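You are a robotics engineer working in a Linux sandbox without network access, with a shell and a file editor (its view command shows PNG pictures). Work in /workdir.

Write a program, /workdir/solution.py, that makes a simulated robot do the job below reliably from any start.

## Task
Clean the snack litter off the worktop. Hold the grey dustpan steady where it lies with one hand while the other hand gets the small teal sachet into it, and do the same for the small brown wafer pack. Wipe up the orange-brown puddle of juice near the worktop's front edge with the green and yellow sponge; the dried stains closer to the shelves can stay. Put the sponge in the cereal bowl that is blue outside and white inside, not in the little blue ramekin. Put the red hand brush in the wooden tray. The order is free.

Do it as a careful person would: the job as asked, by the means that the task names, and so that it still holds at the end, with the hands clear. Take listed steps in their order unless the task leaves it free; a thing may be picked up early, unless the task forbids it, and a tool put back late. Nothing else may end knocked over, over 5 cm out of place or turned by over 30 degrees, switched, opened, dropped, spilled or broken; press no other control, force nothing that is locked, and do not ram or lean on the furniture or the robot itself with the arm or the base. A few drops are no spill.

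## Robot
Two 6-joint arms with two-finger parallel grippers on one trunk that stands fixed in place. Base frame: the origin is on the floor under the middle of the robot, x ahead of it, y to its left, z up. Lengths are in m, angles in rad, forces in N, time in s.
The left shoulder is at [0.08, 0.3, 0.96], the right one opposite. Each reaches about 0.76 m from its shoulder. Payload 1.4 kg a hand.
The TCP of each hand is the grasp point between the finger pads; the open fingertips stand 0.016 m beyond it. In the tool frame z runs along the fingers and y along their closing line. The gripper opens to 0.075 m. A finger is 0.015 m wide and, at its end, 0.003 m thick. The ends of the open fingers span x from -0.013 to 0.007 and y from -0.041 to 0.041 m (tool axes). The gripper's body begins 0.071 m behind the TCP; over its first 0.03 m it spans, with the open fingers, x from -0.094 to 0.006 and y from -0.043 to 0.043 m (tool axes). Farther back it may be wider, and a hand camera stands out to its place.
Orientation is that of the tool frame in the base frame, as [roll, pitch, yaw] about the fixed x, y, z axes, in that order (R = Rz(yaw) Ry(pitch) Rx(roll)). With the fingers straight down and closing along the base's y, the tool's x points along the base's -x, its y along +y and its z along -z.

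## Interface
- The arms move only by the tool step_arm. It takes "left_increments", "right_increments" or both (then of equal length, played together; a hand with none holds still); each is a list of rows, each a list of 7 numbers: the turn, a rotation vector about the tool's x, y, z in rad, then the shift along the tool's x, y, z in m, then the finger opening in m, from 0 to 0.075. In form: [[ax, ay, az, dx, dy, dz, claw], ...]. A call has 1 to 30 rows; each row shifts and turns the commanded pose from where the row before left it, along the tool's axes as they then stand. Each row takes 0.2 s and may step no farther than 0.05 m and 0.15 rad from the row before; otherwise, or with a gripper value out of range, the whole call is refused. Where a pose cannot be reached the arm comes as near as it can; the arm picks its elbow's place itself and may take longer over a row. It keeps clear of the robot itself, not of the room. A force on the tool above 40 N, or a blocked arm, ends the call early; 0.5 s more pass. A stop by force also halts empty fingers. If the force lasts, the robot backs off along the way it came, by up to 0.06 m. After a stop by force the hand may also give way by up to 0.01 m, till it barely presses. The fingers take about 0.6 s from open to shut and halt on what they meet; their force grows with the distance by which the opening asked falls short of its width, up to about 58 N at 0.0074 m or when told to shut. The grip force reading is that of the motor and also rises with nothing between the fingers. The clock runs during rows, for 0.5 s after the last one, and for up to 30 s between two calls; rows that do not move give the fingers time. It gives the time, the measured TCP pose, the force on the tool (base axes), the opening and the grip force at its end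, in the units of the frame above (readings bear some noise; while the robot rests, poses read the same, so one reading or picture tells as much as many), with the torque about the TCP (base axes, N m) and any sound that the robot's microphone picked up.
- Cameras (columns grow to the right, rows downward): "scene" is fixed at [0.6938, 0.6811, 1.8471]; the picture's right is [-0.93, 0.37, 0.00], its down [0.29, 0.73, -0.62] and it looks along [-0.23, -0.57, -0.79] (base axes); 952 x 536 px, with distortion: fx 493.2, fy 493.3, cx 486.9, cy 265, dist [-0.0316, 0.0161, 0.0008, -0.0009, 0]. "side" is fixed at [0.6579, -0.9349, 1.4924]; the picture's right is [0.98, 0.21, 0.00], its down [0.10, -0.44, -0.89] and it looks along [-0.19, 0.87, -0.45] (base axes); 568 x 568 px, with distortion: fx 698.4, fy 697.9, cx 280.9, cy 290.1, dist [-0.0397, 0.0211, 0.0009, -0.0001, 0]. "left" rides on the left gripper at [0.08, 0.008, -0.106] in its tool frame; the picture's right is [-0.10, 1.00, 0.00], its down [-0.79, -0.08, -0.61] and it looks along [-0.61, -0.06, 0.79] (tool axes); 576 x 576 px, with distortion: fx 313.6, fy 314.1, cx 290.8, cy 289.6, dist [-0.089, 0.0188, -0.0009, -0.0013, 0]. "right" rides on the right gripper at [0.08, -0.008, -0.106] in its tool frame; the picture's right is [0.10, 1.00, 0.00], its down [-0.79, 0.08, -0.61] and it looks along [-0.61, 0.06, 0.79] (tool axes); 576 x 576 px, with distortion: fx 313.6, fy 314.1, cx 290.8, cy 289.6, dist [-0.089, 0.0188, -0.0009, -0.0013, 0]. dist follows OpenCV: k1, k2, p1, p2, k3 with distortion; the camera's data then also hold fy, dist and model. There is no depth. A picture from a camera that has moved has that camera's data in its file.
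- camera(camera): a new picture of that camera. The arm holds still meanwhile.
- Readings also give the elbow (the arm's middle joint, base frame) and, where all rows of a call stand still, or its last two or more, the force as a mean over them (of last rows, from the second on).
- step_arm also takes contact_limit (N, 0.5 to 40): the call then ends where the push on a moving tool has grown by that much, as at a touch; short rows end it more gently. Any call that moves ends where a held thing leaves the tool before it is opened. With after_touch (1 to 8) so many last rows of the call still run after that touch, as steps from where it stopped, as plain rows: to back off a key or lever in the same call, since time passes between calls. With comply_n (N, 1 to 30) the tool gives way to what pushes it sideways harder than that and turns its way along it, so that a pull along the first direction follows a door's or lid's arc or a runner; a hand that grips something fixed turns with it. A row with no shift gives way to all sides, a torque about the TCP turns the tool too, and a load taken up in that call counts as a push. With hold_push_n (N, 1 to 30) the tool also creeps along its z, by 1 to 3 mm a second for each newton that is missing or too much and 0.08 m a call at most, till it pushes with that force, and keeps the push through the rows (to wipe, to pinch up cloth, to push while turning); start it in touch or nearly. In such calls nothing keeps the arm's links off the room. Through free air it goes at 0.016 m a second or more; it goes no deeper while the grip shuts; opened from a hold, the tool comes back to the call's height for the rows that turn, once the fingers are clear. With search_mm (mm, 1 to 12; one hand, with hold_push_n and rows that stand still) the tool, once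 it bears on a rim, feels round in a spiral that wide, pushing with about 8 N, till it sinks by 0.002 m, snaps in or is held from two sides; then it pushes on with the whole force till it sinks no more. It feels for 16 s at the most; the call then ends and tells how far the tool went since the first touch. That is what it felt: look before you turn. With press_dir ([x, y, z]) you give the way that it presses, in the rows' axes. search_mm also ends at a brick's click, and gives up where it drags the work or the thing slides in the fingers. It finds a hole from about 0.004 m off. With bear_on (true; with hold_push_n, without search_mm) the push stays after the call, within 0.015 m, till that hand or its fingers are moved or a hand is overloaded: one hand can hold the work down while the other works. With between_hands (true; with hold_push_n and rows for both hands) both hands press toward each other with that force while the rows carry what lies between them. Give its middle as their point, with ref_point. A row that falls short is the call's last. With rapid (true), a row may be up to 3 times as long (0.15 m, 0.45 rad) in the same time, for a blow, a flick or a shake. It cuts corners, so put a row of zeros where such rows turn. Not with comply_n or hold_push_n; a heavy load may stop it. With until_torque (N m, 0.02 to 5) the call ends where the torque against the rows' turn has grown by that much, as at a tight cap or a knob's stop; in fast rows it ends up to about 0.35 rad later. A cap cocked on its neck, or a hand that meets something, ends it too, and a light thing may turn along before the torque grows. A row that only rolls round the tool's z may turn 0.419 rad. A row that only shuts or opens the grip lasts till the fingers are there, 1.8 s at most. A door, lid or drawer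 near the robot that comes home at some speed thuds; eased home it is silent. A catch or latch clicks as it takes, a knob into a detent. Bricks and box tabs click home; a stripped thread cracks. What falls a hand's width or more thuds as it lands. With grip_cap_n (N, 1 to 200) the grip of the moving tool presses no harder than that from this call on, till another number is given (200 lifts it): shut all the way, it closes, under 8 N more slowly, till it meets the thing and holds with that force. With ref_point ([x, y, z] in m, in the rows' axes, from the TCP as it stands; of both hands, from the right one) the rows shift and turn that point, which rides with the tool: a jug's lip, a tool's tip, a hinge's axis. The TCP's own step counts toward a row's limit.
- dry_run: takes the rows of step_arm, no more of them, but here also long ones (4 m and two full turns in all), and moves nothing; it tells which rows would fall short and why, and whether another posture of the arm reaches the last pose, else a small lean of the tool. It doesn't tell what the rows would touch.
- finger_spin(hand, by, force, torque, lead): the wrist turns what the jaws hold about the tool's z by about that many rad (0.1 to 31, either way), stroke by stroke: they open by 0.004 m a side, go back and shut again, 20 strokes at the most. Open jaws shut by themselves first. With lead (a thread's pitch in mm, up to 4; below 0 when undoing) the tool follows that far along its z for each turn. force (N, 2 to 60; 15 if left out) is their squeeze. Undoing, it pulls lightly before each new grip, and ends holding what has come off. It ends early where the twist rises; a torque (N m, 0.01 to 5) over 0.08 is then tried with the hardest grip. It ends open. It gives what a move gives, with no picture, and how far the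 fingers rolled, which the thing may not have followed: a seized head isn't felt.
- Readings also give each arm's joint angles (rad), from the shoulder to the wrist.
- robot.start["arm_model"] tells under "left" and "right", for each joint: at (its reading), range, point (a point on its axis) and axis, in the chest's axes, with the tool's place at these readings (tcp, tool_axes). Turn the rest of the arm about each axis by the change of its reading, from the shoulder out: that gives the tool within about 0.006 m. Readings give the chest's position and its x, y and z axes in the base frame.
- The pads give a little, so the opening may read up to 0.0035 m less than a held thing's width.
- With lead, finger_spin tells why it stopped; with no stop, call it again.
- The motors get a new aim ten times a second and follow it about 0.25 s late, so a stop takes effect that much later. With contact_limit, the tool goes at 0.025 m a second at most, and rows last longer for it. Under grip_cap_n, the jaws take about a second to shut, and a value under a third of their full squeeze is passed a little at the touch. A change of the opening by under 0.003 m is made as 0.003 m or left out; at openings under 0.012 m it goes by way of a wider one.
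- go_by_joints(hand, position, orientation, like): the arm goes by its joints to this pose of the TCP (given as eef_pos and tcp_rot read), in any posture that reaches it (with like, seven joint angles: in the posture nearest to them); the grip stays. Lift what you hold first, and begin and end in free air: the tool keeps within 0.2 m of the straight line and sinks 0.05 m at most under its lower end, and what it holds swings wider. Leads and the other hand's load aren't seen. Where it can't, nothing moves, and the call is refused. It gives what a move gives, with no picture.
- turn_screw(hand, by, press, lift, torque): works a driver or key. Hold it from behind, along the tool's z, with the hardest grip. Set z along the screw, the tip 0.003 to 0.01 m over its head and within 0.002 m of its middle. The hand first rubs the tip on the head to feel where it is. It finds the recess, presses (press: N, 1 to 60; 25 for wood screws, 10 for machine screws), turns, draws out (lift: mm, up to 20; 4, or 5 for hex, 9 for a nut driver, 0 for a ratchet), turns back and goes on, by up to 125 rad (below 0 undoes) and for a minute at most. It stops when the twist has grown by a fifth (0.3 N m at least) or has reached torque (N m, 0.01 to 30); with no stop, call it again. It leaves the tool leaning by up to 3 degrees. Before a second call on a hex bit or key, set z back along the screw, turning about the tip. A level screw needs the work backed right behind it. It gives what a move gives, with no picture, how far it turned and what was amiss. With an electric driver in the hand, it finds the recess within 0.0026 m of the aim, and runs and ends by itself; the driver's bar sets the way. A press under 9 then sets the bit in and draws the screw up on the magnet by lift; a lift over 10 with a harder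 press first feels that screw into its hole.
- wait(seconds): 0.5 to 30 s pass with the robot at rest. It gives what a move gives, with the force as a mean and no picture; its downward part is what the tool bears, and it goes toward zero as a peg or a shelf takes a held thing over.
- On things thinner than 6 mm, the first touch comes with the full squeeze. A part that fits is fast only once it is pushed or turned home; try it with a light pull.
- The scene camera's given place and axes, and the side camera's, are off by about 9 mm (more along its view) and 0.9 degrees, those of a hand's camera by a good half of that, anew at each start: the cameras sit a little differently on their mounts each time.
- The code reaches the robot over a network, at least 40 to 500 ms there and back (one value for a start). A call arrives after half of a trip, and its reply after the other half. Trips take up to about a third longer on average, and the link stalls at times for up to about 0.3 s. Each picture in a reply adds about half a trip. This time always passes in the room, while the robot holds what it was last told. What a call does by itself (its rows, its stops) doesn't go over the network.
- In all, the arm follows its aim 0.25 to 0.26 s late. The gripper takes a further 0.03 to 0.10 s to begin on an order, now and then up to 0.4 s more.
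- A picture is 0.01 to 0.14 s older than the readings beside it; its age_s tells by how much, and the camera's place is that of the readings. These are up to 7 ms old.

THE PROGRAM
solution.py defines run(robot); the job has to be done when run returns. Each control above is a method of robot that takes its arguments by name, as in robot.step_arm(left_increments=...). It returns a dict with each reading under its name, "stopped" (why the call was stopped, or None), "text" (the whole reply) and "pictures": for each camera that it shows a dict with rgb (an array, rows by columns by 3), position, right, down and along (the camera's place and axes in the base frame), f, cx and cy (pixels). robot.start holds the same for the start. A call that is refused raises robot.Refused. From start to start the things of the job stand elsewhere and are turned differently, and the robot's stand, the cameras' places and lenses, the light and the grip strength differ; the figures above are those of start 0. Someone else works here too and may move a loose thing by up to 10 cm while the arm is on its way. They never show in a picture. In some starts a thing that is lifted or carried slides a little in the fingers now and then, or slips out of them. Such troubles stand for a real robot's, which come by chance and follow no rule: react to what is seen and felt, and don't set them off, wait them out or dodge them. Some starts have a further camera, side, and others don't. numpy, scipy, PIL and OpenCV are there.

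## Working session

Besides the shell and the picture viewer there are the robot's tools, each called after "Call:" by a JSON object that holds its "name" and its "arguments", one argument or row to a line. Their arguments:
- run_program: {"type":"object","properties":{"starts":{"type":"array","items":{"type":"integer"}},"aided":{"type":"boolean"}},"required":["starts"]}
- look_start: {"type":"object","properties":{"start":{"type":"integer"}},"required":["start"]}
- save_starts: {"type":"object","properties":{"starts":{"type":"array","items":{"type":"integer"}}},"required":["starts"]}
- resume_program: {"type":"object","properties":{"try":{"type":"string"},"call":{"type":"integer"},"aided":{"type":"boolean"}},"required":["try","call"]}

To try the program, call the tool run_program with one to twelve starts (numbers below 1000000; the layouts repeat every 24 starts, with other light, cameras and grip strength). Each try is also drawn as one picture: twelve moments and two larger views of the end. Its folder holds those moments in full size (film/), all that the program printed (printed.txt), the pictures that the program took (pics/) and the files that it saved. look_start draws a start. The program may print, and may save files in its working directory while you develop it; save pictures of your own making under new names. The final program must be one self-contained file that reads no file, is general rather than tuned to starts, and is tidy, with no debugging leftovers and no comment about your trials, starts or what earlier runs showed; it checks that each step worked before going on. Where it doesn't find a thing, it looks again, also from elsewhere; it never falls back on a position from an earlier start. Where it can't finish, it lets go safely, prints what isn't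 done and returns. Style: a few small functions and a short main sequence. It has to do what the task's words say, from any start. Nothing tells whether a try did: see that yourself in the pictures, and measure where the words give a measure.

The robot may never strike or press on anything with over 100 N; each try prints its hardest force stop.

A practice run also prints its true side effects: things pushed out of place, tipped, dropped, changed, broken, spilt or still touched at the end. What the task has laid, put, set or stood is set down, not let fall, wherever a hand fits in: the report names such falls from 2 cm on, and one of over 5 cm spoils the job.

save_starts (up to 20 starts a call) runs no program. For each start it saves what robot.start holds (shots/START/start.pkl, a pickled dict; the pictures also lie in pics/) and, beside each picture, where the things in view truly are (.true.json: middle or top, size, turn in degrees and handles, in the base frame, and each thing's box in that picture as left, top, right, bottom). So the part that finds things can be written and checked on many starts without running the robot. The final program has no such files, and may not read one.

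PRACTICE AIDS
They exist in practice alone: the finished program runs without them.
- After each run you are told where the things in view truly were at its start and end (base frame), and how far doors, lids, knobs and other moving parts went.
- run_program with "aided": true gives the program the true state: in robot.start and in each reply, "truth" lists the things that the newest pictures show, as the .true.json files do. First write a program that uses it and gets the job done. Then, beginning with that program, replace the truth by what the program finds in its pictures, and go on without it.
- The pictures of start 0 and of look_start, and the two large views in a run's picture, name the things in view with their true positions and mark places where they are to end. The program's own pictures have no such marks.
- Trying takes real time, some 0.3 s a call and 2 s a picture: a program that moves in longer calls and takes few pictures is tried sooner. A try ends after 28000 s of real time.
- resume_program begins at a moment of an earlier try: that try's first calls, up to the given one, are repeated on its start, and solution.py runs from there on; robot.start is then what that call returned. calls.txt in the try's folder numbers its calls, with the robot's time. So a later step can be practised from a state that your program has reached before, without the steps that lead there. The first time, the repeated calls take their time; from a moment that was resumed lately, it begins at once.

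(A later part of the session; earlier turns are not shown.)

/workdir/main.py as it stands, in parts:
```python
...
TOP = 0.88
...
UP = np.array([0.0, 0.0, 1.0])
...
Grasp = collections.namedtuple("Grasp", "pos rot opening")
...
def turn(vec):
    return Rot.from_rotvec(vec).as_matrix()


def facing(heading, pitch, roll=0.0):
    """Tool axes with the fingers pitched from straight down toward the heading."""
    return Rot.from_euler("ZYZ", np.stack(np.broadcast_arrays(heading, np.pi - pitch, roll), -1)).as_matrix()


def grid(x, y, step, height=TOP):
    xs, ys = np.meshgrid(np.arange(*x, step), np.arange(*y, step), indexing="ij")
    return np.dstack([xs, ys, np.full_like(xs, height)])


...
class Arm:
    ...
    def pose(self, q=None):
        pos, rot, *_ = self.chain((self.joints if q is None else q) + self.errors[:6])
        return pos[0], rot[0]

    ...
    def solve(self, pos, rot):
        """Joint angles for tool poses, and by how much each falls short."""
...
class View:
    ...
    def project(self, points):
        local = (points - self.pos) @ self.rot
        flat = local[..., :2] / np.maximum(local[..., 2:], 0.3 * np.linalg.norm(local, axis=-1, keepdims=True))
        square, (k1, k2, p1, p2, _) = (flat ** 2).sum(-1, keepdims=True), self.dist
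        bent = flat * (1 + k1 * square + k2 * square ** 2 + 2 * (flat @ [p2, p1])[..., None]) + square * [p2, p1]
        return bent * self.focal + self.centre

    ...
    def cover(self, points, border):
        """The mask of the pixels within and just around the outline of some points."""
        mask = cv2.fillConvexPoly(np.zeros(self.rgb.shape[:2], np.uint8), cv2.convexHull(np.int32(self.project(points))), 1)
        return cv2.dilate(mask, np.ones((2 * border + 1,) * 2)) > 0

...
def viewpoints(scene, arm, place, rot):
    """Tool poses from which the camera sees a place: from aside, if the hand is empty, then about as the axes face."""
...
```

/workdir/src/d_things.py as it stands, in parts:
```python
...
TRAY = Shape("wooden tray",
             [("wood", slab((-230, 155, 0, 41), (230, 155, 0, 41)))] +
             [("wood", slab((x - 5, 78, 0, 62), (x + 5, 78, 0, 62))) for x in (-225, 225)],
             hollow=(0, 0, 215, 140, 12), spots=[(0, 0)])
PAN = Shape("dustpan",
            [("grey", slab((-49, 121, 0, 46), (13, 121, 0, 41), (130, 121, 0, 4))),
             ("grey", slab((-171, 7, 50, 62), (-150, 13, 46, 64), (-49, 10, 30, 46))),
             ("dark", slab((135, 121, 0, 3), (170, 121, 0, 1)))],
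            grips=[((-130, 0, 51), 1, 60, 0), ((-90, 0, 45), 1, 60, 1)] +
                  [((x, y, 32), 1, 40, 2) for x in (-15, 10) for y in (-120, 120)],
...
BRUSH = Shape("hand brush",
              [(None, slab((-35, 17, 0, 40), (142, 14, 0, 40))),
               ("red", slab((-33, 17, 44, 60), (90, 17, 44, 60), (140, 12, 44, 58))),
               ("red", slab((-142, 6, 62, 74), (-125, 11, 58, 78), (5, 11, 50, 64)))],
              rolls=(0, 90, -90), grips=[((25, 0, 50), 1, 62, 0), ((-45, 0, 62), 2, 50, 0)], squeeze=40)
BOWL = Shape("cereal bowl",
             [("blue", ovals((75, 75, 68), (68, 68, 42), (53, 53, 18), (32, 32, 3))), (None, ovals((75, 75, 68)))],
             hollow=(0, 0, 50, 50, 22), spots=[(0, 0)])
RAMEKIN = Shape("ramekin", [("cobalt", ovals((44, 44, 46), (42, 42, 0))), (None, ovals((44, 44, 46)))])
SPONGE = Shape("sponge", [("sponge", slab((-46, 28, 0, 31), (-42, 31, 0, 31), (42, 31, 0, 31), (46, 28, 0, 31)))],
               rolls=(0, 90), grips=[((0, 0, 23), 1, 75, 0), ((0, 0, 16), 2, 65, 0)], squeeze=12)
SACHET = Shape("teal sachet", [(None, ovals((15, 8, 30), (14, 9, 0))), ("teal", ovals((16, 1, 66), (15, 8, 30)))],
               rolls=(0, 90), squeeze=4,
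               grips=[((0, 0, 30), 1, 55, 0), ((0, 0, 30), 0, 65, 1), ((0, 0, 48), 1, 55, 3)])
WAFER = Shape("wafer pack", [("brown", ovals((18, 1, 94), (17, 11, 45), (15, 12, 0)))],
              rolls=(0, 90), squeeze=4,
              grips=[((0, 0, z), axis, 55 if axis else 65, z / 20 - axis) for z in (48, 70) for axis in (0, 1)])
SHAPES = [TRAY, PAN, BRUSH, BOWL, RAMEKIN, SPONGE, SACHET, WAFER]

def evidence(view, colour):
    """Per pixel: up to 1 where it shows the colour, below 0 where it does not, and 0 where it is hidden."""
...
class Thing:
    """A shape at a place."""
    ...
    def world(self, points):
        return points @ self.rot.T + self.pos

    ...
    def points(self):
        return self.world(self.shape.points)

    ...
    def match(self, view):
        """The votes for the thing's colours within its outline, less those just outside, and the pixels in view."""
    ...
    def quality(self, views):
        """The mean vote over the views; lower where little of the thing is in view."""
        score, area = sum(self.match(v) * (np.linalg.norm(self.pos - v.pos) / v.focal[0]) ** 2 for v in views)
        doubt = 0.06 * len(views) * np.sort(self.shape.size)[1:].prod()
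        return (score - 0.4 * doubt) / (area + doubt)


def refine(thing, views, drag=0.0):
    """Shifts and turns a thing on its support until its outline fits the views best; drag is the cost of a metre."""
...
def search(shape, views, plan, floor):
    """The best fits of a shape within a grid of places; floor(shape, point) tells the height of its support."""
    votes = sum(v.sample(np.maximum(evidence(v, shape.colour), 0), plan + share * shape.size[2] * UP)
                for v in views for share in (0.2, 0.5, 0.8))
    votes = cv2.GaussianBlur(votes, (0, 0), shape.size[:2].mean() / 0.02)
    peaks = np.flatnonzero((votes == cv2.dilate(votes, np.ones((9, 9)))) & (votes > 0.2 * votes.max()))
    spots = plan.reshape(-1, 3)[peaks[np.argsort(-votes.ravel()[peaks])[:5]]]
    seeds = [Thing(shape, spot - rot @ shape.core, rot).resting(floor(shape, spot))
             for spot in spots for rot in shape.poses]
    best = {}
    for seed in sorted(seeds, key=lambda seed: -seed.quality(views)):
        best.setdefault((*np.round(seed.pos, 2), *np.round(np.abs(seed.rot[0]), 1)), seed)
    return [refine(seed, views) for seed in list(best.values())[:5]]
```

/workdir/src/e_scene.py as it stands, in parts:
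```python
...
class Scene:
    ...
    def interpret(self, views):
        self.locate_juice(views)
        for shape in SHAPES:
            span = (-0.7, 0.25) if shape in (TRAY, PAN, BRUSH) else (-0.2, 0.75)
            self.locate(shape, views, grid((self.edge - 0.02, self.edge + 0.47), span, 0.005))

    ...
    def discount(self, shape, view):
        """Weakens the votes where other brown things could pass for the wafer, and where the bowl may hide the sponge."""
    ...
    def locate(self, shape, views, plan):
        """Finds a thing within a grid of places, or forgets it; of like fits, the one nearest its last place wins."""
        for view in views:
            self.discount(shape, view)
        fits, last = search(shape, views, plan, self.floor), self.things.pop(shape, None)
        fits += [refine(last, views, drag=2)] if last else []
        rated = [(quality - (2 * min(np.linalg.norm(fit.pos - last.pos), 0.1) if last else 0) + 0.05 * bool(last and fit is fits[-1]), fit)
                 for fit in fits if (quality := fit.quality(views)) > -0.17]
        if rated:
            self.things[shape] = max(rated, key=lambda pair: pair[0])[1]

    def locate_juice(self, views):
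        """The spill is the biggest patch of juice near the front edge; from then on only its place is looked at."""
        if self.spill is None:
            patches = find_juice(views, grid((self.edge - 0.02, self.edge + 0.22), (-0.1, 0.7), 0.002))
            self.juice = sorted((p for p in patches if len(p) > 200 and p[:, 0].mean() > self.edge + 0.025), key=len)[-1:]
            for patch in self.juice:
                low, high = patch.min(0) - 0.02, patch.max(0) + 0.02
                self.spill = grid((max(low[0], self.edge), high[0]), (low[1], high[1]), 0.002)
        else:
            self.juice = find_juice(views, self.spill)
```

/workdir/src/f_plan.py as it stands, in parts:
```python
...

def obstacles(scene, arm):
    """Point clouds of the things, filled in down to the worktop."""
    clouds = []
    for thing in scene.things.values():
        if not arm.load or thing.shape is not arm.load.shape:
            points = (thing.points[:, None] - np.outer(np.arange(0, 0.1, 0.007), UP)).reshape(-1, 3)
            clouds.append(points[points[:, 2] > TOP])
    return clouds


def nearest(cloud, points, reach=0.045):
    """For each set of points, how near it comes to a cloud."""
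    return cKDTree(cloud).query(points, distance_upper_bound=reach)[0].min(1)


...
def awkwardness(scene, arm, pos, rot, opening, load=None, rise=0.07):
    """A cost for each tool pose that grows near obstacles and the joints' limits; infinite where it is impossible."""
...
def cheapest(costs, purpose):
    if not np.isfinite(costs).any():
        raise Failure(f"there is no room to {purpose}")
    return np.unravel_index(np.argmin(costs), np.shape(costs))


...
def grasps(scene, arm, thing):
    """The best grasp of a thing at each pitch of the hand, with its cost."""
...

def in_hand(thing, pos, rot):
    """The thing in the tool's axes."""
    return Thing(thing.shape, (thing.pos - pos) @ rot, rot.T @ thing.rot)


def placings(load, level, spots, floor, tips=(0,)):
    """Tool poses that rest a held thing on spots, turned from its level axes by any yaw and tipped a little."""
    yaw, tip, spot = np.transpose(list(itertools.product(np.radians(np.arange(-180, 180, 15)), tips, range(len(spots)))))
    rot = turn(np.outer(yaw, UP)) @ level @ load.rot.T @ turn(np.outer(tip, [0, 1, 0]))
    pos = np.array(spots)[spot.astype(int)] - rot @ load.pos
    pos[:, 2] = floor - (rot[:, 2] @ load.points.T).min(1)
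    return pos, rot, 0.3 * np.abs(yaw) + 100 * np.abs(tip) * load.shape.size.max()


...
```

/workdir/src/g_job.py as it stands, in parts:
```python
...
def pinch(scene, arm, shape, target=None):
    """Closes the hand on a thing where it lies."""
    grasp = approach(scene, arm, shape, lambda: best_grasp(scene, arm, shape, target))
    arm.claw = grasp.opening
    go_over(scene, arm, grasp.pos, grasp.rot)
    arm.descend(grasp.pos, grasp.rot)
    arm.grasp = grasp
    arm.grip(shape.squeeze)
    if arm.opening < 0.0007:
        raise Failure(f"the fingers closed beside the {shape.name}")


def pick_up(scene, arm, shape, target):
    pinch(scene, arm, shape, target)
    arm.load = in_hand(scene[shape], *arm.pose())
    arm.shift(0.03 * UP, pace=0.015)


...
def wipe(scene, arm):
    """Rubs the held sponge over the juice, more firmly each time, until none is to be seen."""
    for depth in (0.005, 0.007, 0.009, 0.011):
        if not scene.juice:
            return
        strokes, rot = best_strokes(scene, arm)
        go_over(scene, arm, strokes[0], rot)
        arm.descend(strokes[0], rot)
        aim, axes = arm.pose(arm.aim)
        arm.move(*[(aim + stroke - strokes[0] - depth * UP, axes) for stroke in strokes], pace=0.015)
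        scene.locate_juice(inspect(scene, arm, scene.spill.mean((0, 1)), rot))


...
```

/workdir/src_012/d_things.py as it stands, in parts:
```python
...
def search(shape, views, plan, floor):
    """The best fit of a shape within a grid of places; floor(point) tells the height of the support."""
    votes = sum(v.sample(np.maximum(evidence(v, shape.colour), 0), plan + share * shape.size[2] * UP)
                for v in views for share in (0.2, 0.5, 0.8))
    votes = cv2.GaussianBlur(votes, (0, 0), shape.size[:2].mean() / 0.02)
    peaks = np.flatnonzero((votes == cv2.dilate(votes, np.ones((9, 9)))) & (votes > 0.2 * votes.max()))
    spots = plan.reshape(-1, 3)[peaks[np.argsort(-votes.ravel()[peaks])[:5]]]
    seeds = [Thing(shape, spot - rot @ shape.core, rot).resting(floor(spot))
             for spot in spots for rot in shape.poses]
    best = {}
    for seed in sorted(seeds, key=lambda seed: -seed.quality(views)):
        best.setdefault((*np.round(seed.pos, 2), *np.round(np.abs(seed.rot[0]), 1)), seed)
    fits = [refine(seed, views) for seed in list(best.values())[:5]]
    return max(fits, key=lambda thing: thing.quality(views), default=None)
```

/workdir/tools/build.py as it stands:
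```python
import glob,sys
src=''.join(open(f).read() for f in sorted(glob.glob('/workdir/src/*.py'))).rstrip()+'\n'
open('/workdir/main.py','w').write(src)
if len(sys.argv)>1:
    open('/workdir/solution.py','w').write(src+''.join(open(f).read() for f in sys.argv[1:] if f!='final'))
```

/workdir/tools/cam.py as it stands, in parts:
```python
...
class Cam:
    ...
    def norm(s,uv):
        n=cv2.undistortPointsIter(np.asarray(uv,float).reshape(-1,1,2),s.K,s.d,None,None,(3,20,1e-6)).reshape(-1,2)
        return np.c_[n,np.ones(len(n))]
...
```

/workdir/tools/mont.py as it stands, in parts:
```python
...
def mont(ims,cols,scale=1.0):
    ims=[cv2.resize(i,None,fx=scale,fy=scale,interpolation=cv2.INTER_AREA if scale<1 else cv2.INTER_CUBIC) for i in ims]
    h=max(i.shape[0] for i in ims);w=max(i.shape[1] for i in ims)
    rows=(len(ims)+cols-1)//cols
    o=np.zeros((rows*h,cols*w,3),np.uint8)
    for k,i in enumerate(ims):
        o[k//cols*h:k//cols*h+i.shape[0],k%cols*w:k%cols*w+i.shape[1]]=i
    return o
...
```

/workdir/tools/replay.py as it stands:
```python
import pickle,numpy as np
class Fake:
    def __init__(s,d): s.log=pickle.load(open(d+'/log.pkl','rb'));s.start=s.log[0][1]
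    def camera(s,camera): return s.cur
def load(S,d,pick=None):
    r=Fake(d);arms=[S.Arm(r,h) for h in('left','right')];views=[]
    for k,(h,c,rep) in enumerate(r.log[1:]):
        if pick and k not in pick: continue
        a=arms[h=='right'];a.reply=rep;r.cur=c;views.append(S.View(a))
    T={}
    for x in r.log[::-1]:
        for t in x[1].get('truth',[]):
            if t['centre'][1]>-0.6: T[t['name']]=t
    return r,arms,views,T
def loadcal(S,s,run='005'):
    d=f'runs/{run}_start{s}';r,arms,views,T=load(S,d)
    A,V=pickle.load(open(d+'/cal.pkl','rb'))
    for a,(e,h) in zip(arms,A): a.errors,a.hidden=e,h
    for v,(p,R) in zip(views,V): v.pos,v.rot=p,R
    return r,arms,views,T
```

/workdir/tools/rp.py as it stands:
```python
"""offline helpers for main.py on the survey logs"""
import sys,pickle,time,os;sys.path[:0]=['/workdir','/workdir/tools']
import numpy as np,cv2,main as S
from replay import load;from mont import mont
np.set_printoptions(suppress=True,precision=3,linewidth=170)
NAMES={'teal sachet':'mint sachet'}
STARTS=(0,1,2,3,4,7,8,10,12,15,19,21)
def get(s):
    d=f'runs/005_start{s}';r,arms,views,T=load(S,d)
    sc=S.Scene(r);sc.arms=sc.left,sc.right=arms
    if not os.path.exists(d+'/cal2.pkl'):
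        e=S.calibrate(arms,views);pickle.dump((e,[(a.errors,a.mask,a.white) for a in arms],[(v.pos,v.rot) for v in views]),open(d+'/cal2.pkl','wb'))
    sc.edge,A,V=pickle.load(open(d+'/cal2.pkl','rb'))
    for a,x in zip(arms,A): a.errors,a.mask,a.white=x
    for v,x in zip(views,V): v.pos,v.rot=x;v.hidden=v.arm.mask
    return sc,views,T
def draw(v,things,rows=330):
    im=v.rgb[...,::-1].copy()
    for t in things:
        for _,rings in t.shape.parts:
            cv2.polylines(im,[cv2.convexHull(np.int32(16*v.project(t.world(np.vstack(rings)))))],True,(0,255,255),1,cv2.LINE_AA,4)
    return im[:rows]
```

View /workdir/view/a.png

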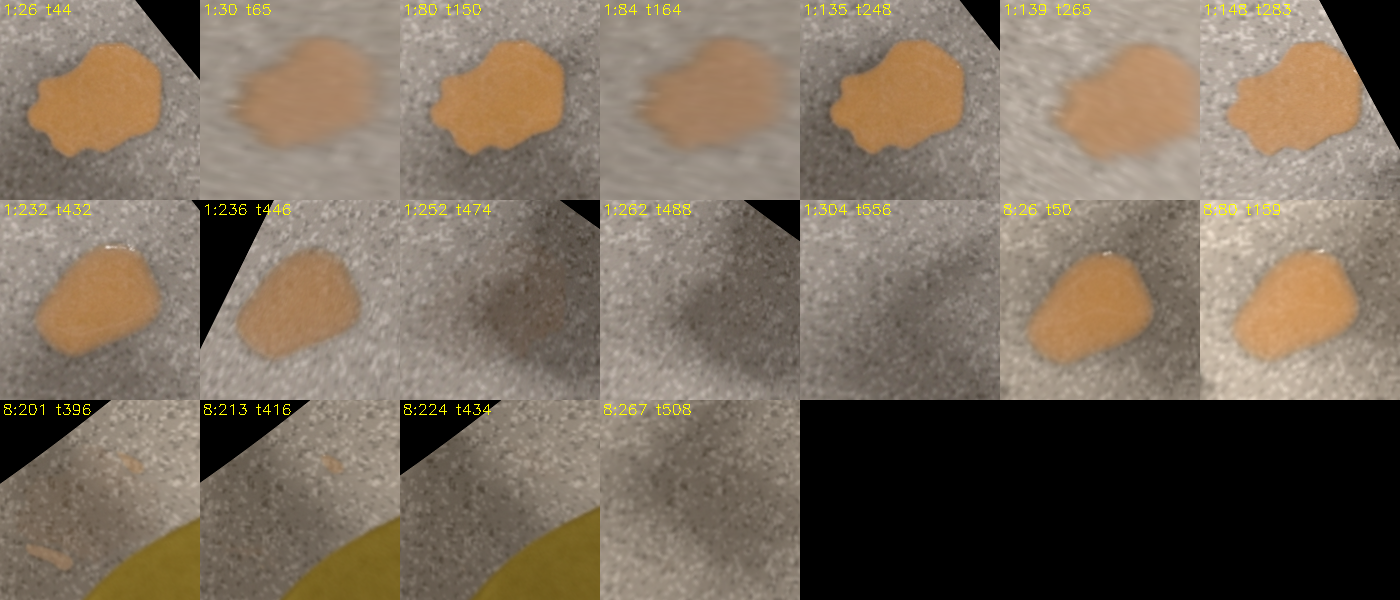

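```bash
cd /workdir && python3 - <<'E'
def sub(f,a,b):
    s=open(f).read(); assert s.count(a)==1,(f,a,s.count(a)); open(f,'w').write(s.replace(a,b))
sub('src/d_things.py','hollow=(0, 0, 50, 50, 22)','hollow=(0, 0, 60, 60, 22)')
f='src/e_scene.py'
s=open(f).read()
a=s.index('        fits, last = search'); b=s.index('    def locate_juice')
s=s[:a]+'''        fits, last = search(shape, views, plan, self.floor), self.things.pop(shape, None)
        tolls = [0.05 + 2 * np.linalg.norm(fit.pos - last.pos) if last else 0 for fit in fits]
        if last:
            fits, tolls = fits + [refine(last, views, drag=20 * shape.size.max())], tolls + [0]
        rated = [(quality - toll, fit) for fit, toll in zip(fits, tolls) if (quality := fit.quality(views)) > -0.17]
        if rated:
            self.things[shape] = max(rated, key=lambda pair: pair[0])[1]

'''+s[b:]
open(f,'w').write(s)
f='src/f_plan.py'
s=open(f).read()
a=s.index('def obstacles'); b=s.index('def nearest')
s=s[:a]+'''def obstacles(scene):
    """Point clouds of the things, filled in down to the worktop."""
    clouds = [(thing.points[:, None] - np.outer(np.arange(0, 0.1, 0.007), UP)).reshape(-1, 3) for thing in scene.things.values()]
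    return [cloud[cloud[:, 2] > TOP] for cloud in clouds]


'''+s[b:]
s=s.replace('obstacles(scene, arm)','obstacles(scene)')
a=s.index('def placings')
s=s[:a]+'''def placings(load, grasp, spots, floor, tips=(0,)):
    """Tool poses that rest a held thing on spots as it lay when it was grasped, turned by any yaw and tipped a little."""
    yaw, tip, spot = np.transpose(list(itertools.product(np.radians(np.arange(-180, 180, 15)), tips, range(len(spots)))))
    rot = turn(np.outer(yaw, UP)) @ grasp.rot @ turn(np.outer(tip, [0, 1, 0]))
    pos = np.array(spots)[spot.astype(int)] - rot @ load.pos
    pos[:, 2] = floor - (rot[:, 2] @ load.points.T).min(1)
    return pos, rot, 0.3 * np.abs(yaw) + 100 * np.abs(tip) * load.shape.size.max()


def fillings(scene, arm, load, grasp, target):
    """Ways to set a held thing down in a target, which is filled from its far side: places, axes and costs."""
    spots = [target.world(spot) for spot in target.shape.spots]
    pos, rot, costs = placings(load, grasp, spots, TOP + target.shape.hollow[4], np.linspace(-0.35, 0.35, 5))
    costs += 50 * np.sign(arm.points[0, 1]) * (pos[:, 1] - target.pos[1]) + 30 * (pos - target.pos) @ target.rot[:, 0]
    return pos, rot, costs + awkwardness(scene, arm, pos, rot, grasp.opening, load)


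def best_placing(scene, arm, target):
    pos, rot, costs = fillings(scene, arm, arm.load, arm.grasp, scene[target])
    best = cheapest(costs, f"put the {arm.load.shape.name} in the {target.name}")
    return pos[best], rot[best]


def best_grasp(scene, arm, shape, target):
    """The best way to pinch a thing so that it can then be set down in the target, if there is one."""
    found = grasps(scene, arm, scene[shape])
    costs = [cost + (fillings(scene, arm, in_hand(scene[shape], grasp), grasp, scene[target])[2].min() if target else 0)
             for cost, grasp in found]
    return found[cheapest(costs, f"grip the {shape.name}")[0]][1]


def best_strokes(scene, arm):
    """Tool places that take the held sponge to and fro over the juice, lengthwise and across, and the tool's axes."""
    low, high = np.vstack(scene.juice).min(0), np.vstack(scene.juice).max(0)
    zigzag = np.array([(0, 0, 0), (-1, -1, 0), (1, -1, 0), (1, 0, 0), (-1, 0, 0), (-1, 1, 0), (1, 1, 0)])
    strokes = np.vstack([zigzag, -zigzag[::-1, [1, 0, 2]]]) * np.maximum((high - low) / 2 - 0.015, 0.015)
    pos, rot, costs = placings(arm.load, arm.grasp, [(low + high) / 2], TOP)
    costs += np.max([awkwardness(scene, arm, pos + stroke, rot, arm.opening, arm.load) for stroke in strokes[:7]], 0)
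    best = cheapest(costs, "wipe")
    return pos[best] + strokes, rot[best]


'''
s=s.replace('''def in_hand(thing, pos, rot):
    """The thing in the tool's axes."""
    return Thing(thing.shape, (thing.pos - pos) @ rot, rot.T @ thing.rot)''','''def in_hand(thing, grasp):
    """The thing in the tool's axes."""
    return Thing(thing.shape, (thing.pos - grasp.pos) @ grasp.rot, grasp.rot.T @ thing.rot)''')
s=s.replace('''def obstacles(scene):
    """Point clouds of the things, filled in down to the worktop."""
    clouds = [(thing.points[:, None] - np.outer(np.arange(0, 0.1, 0.007), UP)).reshape(-1, 3) for thing in scene.things.values()]
''','''def obstacles(scene, load=None):
    """Point clouds of the things other than a load, filled in down to the worktop."""
    clouds = [(thing.points[:, None] - np.outer(np.arange(0, 0.1, 0.007), UP)).reshape(-1, 3)
              for shape, thing in scene.things.items() if not load or shape is not load.shape]
''').replace('for cloud in obstacles(scene)])','for cloud in obstacles(scene, load)])')
open(f,'w').write(s)
f='src/g_job.py'
sub(f,'obstacles(scene, arm)','obstacles(scene)')
sub(f,'''    arm.grasp = grasp
''','''    arm.grasp = Grasp(*arm.pose(), grasp.opening)
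''')
sub(f,'in_hand(scene[shape], *arm.pose())','in_hand(scene.things.pop(shape), arm.grasp)')
sub(f,'(0.005, 0.007, 0.009, 0.011)','(0.009, 0.012, 0.015, 0.015)')
E
python3 tools/build.py tools/dev.py; cat > /tmp/p5.py <<'E'
import sys;sys.path[:0]=['/workdir/tools']
from rp import *
for s in map(int,sys.argv[1:]):
    sc,views,T=get(s);sc.interpret(views);out=[]
    for sh in S.SHAPES:
        th=sc.things.get(sh);tt=T[NAMES.get(sh.name,sh.name)]
        if not th or np.linalg.norm(th.pos-tt['centre'])>.035 or th.rot[2,2]<.5: out.append('BAD '+sh.name);continue
        if sh in (S.SPONGE,S.SACHET,S.WAFER):
            plan=S.grid((sc.edge-.02,sc.edge+.47),(-.2,.75),.005)
            for v in views: S.evidence(v,sh.colour)[v.cover(th.points,3)&~v.hidden]=-.4
            f=S.search(sh,views,plan,sc.floor);b=max(f,key=lambda t:t.quality(views),default=None)
            q2=b and b.quality(views)
            for v in views: v.votes.pop(sh.colour);sc.discount(sh,v)
            out.append(f"{sh.name[-5:]} {th.quality(views):.2f} vs "+(f"{q2:.2f}@{(b.pos[:2]*1000).astype(int)}" if b else '-'))
    print(s,*out,sep=' | ',flush=True)
    pickle.dump(({k.name:(t.pos,t.rot) for k,t in sc.things.items()},sc.juice),open(f'/tmp/th{s}.pkl','wb'))
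E
export OMP_NUM_THREADS=1; (python3 /tmp/p5.py 0 1 2 3 4 7 > /tmp/a1.txt 2>&1 & python3 /tmp/p5.py 8 10 12 15 19 21 > /tmp/a8.txt 2>&1; wait); cat /tmp/a1.txt /tmp/a8.txt; cat /tmp/p4.py
```

```text
0 | ponge 0.77 vs -0.13@[ 440 -145] | achet 0.60 vs -0.24@[691 594] |  pack 0.30 vs -0.14@[ 689 -129]
1 | ponge 0.83 vs -0.14@[ 527 -134] | achet 0.58 vs -0.22@[693 603] |  pack 0.16 vs -0.15@[680 298]
2 | ponge 0.78 vs -0.08@[ 517 -197] | achet 0.56 vs -0.14@[633 536] |  pack 0.14 vs 0.17@[847 758]
3 | ponge 0.79 vs 0.34@[710 901] | achet 0.15 vs -0.11@[635 240] |  pack 0.09 vs 0.09@[888 647]
4 | ponge 0.74 vs 0.02@[ 557 -191] | achet 0.19 vs -0.22@[708 540] |  pack 0.29 vs -0.15@[ 669 -197]
7 | ponge 0.76 vs -0.07@[ 514 -185] | achet 0.35 vs -0.25@[675 571] |  pack 0.11 vs -0.13@[ 636 -175]
8 | ponge 0.74 vs -0.02@[ 577 -169] | achet 0.52 vs -0.26@[685 325] |  pack 0.32 vs -0.17@[ 679 -169]
10 | ponge 0.82 vs -0.03@[ 533 -189] | achet 0.13 vs -0.24@[680 534] |  pack 0.23 vs -0.11@[ 639 -175]
12 | ponge 0.78 vs -0.10@[ 537 -135] | achet 0.24 vs -0.21@[689 592] |  pack 0.15 vs -0.21@[675 313]
Traceback (most recent call last):
  File "/tmp/p5.py", line 6, in <module>
    th=sc.things.get(sh);tt=T[NAMES.get(sh.name,sh.name)]
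                            ~^^^^^^^^^^^^^^^^^^^^^^^^^^^^
KeyError: 'ramekin'
import sys;sys.path[:0]=['/workdir/tools']
from rp import *
np.set_printoptions(precision=0)
def desc(arm,pos,rot):
    z=rot[:,2];return f"p{np.degrees(np.arccos(-z[2])):.0f} h{np.degrees(np.arctan2(z[1],z[0])):.0f} l{np.degrees(np.arcsin(rot[2,1])):.0f}"
for s in map(int,sys.argv[1:]):
    sc,views,T=get(s);out=[];sc.interpret(views)
    for a in sc.arms: a.reply=dict(a.reply);a.reply[a.side+'_joint angles']=np.insert(a.solve(np.array([.3,1.35*a.points[0,1],1.1]),S.facing(0,.45))[0][0],2,0)
    L,R=sc.arms
    sc.things.pop(S.BRUSH)
    for arm,sh,tg in[(R,S.PAN,None)]+[(L,x,S.PAN) for x in sorted((S.SACHET,S.WAFER),key=lambda x:sc[x].pos[0])]+[(L,S.SPONGE,S.BOWL)]:
        t=time.time();th=sc[sh]
        try: pos,rot,op=S.best_grasp(sc,arm,th,tg and sc[tg])
        except S.Failure as e: out.append(str(e));continue
        c=S.awkwardness(sc,arm,pos[None],rot[None],op)[0]
        o=f"{sh.name[-5:]} {desc(arm,pos,rot)} o{op*1000:.0f} z{(pos[2]-.88)*1000:.0f} c{c:.1f}"
        if tg:
            arm.load=S.in_hand(th,pos,rot);c,p2,r2=S.best_placing(sc,arm,arm.load,th.rot,op,sc[tg])
            sc.things[sh]=S.Thing(sh,p2+r2@arm.load.pos,r2@arm.load.rot);arm.load=None
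            o+=f" > {desc(arm,p2,r2)} {(sc[sh].pos-sc[tg].pos)[:2]*1000} c{S.awkwardness(sc,arm,p2[None],r2[None],op)[0] if 0 else c-50*np.sign(arm.points[0,1])*(p2[1]-sc[tg].pos[1]):.1f}"
        else: arm.reply[arm.side+'_joint angles']=np.insert(arm.solve(pos,rot)[0][0],2,0);o+=str((pos-th.pos)@th.rot*1000)
        out.append(o+f" {time.time()-t:.0f}s")
    print(s,*out,sep='|',flush=True)
```

```bash
cd /workdir && python3 - <<'E'
import json,glob,numpy as np
R={}
for s in range(24):
    T={}
    for f in glob.glob(f'shots/{s}/pics/*.true.json'):
        j=json.load(open(f)); j=j if isinstance(j,list) else j.get('things',j)
        for t in j: T[t['name']]=t
    e=T['wooden tray']['centre'][0]-.235 if 'wooden tray' in T else None
    for n,t in T.items():
        if e and 'centre' in t and .88<t['centre'][2]<1.02 and -.75<t['centre'][1]<.9 and t['centre'][0]<e+.52: R.setdefault(n,[]).append([t['centre'][0]-e,t['centre'][1],t['centre'][0]])
for n,v in R.items(): v=np.array(v); print(n,len(v),v.min(0).round(2),v.max(0).round(2))
E
cat > /tmp/v3.py <<'E'
import sys;sys.path[:0]=['/workdir/tools']
from rp import *
ims=[]
for s in (2,3,7):
    sc,views,T=get(s);th,_=pickle.load(open(f'/tmp/th{s}.pkl','rb'))
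    for name,sh in (('wafer pack',S.WAFER),('teal sachet',S.SACHET)):
        t=S.Thing(sh,*th[name]); vs=sorted(views,key=lambda v:-t.match(v)[1])[:(4 if sh is S.WAFER else 2)]
        for v in vs:
            c=v.project(t.pos).astype(int); e=np.uint8(np.dstack([np.clip(S.evidence(v,sh.colour)*180+75,0,255)]*3))
            crop=lambda im:cv2.getRectSubPix(im,(60,110),tuple(map(float,c)))
            ims.append(np.hstack([crop(draw(v,[t],576)),crop(e)]))
cv2.imwrite('view/a.png',mont(ims,6,2))
E
python3 /tmp/v3.py
```

```text
dustpan 24 [ 0.14 -0.09  0.49] [0.3  0.1  0.65]
mint sachet 24 [0.04 0.13 0.39] [0.29 0.32 0.6 ]
wafer pack 24 [0.17 0.14 0.49] [0.41 0.34 0.76]
sponge 24 [0.05 0.37 0.37] [0.19 0.61 0.54]
cereal bowl 22 [0.25 0.24 0.55] [0.36 0.42 0.71]
hand brush 24 [ 0.12 -0.28  0.43] [ 0.3  -0.05  0.65]
wooden tray 24 [ 0.24 -0.48  0.54] [ 0.24 -0.28  0.64]
flour scoop 23 [ 0.13 -0.7   0.43] [ 0.13 -0.55  0.53]
kitchen scale tare button 15 [0.31 0.38 0.61] [0.31 0.54 0.71]
ramekin 4 [0.17 0.61 0.47] [0.17 0.66 0.52]
kitchen scale 1 [0.4  0.44 0.7 ] [0.4  0.44 0.7 ]
```

View /workdir/view/a.png

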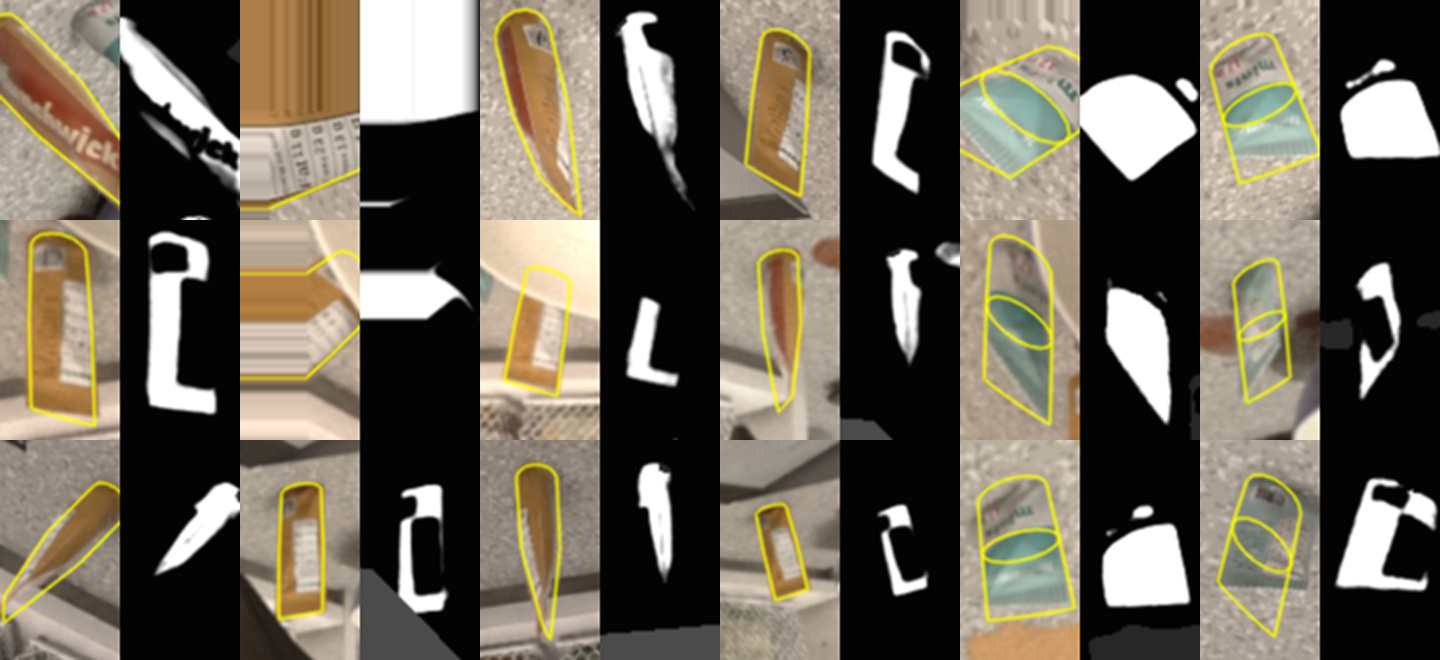

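```bash
cd /workdir && python3 - <<'E'
def sub(f,a,b):
    s=open(f).read(); assert s.count(a)==1,(f,a,s.count(a)); open(f,'w').write(s.replace(a,b))
f='src/d_things.py'
sub(f,'SHAPES = [TRAY, PAN, BRUSH, BOWL, RAMEKIN, SPONGE, SACHET, WAFER]','''# each shape with the stretch of the worktop (y) on which it is looked for
SHAPES = {TRAY: (-0.7, 0.0), PAN: (-0.3, 0.3), BRUSH: (-0.7, 0.25), BOWL: (0.0, 0.7), RAMEKIN: (0.0, 0.9),
          SPONGE: (0.0, 0.75), SACHET: (-0.3, 0.5), WAFER: (-0.3, 0.5)}''')
sub(f,'''    return [refine(seed, views) for seed in list(best.values())[:5]]''','''    fits = [refine(seed, views) for seed in list(best.values())[:5]]
    return [fit for fit in fits if ((plan[0, 0] < fit.pos) & (fit.pos < plan[-1, -1]))[:2].all()]''')
sub('src/e_scene.py','''        for shape in SHAPES:
            span = (-0.7, 0.25) if shape in (TRAY, PAN, BRUSH) else (-0.2, 0.75)
''','''        for shape, span in SHAPES.items():
''')
E
python3 tools/build.py tools/dev.py; cat > /tmp/p4.py <<'E'
import sys;sys.path[:0]=['/workdir/tools']
from rp import *
np.set_printoptions(precision=0)
def desc(rot):
    z=rot[:,2];return f"p{np.degrees(np.arccos(-z[2])):.0f}h{np.degrees(np.arctan2(z[1],z[0])):.0f}"+(f"l{np.degrees(np.arcsin(rot[2,1])):.0f}" if abs(rot[2,1])>.05 else '')
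def put(a,pos,rot): a.reply=dict(a.reply);a.reply[a.side+'_joint angles']=np.insert(a.solve(pos,rot)[0][0],2,0)
for s in map(int,sys.argv[1:]):
    sc,views,T=get(s);out=[];sc.interpret(views)
    for a in sc.arms: put(a,np.array([.3,1.35*a.points[0,1],1.1]),S.facing(0,.45))
    L,R=sc.arms
    for arm,sh,tg in[(R,S.BRUSH,S.TRAY),(R,S.PAN,None)]+[(L,x,S.PAN) for x in sorted((S.SACHET,S.WAFER),key=lambda x:sc[x].pos[0])]+[(L,S.SPONGE,S.BOWL)]:
        t=time.time();th=sc[sh]
        if sh is S.SPONGE: put(R,np.array([.3,-.4,1.1]),S.facing(0,.45))
        try:
            g=S.best_grasp(sc,arm,sh,tg);c=S.awkwardness(sc,arm,g.pos[None],g.rot[None],g.opening)[0]
            o=f"{sh.name[-4:]} {desc(g.rot)} o{g.opening*1000:.0f} z{(g.pos[2]-.88)*1000:.0f} c{c:.0f}"
            if tg:
                arm.grasp=g;arm.load=S.in_hand(sc.things.pop(sh),g)
                if sh is S.SPONGE: o+=' W'+desc(S.best_strokes(sc,arm)[1])
                p2,r2=S.best_placing(sc,arm,tg);c=S.awkwardness(sc,arm,p2[None],r2[None],g.opening,arm.load)[0]
                if tg is not S.PAN: o+=' L'+desc(S.viewpoints(sc,arm,p2,r2)[0][1])
                sc.things[sh]=S.Thing(sh,p2+r2@arm.load.pos,r2@arm.load.rot);arm.load=None
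                o+=f" >{desc(r2)} c{c:.0f}"+(str(((sc[sh].pos-sc[tg].pos)@sc[tg].rot*1000)[:2].round().astype(int).tolist()) if tg is S.PAN else '')
            else: put(arm,g.pos,g.rot)
        except S.Failure as e: o=str(e);arm.load=None
        out.append(o)
    print(s,*out,sep='|',flush=True)
E
export OMP_NUM_THREADS=1; (python3 /tmp/p4.py 0 1 2 3 4 7 > /tmp/a1.txt 2>&1 & python3 /tmp/p4.py 8 10 12 15 19 21 > /tmp/a8.txt 2>&1; wait); cat /tmp/a1.txt /tmp/a8.txt
```

```text
0|rush p30h-5 o62 z50 c5 Lp40h-35 >p30h-35 c0|tpan p60h-0 o60 z51 c1|chet p40h-98 o55 z30 c1 >p50h-83 c3[20, -60]|pack p70h-2 o65 z70 c2 >p70h-77 c1[0, 60]|onge p40h-45 o75 z23 c5 Wp40h-45 Lp50h-15 >p50h-15 c3
1|rush p30h-2 o62 z50 c5 Lp40h-2 >p30h-2 c2|tpan p60h-1 o60 z51 c1|chet p40h-50 o55 z30 c1 >p50h-80 c3[20, -60]|pack p70h-17 o55 z70 c2 >p70h-77 c1[0, 60]|onge p40h-30 o75 z23 c5 Wp40h-30 Lp60h-15 >p60h-15 c3
2|rush p30h5 o62 z50 c4 Lp50h-55 >p30h-55 c0|tpan p60h-1 o60 z51 c1|chet p50h-83 o55 z30 c1 >p50h-83 c1[20, -60]|pack p40h-77 o65 z48 c1 >p40h-77 c1[20, 0]|onge p40h99 o75 z23 c5 Wp40h54 Lp50h24 >p40h24 c3
3|rush p30h4 o62 z50 c5 Lp40h-41 >p30h-41 c0|tpan p60h-5 o60 z51 c1|chet p40h4 o55 z30 c7 >p40h-41 c1[20, 60]|pack p60h21 o55 z70 c2 >p50h-69 c1[0, 0]|onge p30h-36 o75 z23 c6 Wp30h-6 Lp40h-36 >p30h-36 c2
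4|rush p30h-1 o62 z50 c3 Lp50h14 >p30h14 c3|tpan p60h2 o60 z51 c1|chet p60h-36 o55 z48 c1 >p60h-36 c1[20, 60]|pack p65h36 o55 z70 c1 >p65h-39 c7[0, 60]|onge p40h67 o75 z23 c6 Wp40h52 Lp60h7 >p60h7 c3
7|rush p30h-0 o62 z50 c5 Lp40h-0 >p30h-0 c4|tpan p60h-0 o60 z51 c1|chet p55h-57 o55 z30 c2 >p55h-72 c2[40, -60]|pack p60h-6 o55 z70 c1 >p50h-66 c1[0, 0]|onge p40h54 o75 z23 c5 Wp40h54 Lp50h9 >p50h9 c3
8|rush p30h-0 o62 z50 c4 Lp50h15 >p50h15 c0|tpan p50h-2 o40 z32 c1|chet p50h-54 o55 z30 c2 >p50h-9 c2[0, -60]|pack p56h-29l10 o55 z70 c3 >p56h-44l10 c2[40, -60]|onge p40h106 o75 z23 c8 Wp40h61 Lp50h1 >p40h1 c3
10|rush p30h-1 o62 z50 c3 Lp40h-1 >p30h-1 c3|tpan p60h-2 o60 z51 c1|chet p50h64 o65 z30 c4 >p50h-86 c1[40, -60]|pack p65h-30 o55 z70 c1 >p45h-75 c0[0, 0]|onge p30h-50 o75 z23 c6 Wp30h-95 Lp40h10 >p30h10 c2
12|rush p40h0 o62 z50 c4 Lp50h-45 >p40h-45 c0|tpan p60h-1 o60 z51 c1|pack p65h-3 o55 z70 c0 >p65h-93 c1[0, -60]|chet p30h30 o55 z30 c1 >p30h-45 c1[20, 60]|onge p40h82 o75 z23 c5 Wp40h67 Lp60h37 >p50h37 c3
15|rush p40h4 o62 z50 c4 Lp50h-41 >p40h-41 c0|tpan p60h0 o60 z51 c1|chet p55h-29 o55 z30 c1 >p55h-74 c2[40, -60]|pack p40h-7 o55 z70 c1 >p40h-67 c0[0, 0]|onge p40h96 o75 z23 c5 Wp40h66 Lp50h36 >p40h36 c3
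19|rush p40h-2 o62 z50 c2 Lp50h-47 >p40h-47 c0|tpan p60h3 o60 z51 c1|pack p65h-6 o55 z70 c1 >p65h-81 c1[20, -60]|chet p40h-30 o55 z30 c1 >p40h-45 c1[20, 60]|onge p40h91 o75 z23 c5 Wp40h31 Lp50h16 >p40h16 c3
21|rush p22h64l20 o62 z50 c10 Lp50h-35 >p22h-41l20 c1|tpan p60h1 o60 z51 c1|chet p50h12 o55 z30 c1 >p50h-78 c3[20, -60]|pack p55h4 o55 z48 c2 >p55h-41 c0[20, 60]|onge p40h70 o75 z23 c5 Wp40h70 Lp60h25 >p60h25 c3
```

```bash
cd /workdir && python3 - <<'E'
def sub(f,a,b):
    s=open(f).read(); assert s.count(a)==1,(f,a,s.count(a)); open(f,'w').write(s.replace(a,b))
sub('src/f_plan.py','''    return pos, rot, 0.3 * np.abs(yaw) + 100 * np.abs(tip) * load.shape.size.max()''','''    slenderness = np.ptp(load.points @ grasp.rot[2]) / load.shape.size.min()
    return pos, rot, 0.3 * np.abs(yaw) + 100 * np.abs(tip) * load.shape.size.max() * slenderness''')
E
python3 tools/build.py tools/dev.py
```

```text
(no output)
```

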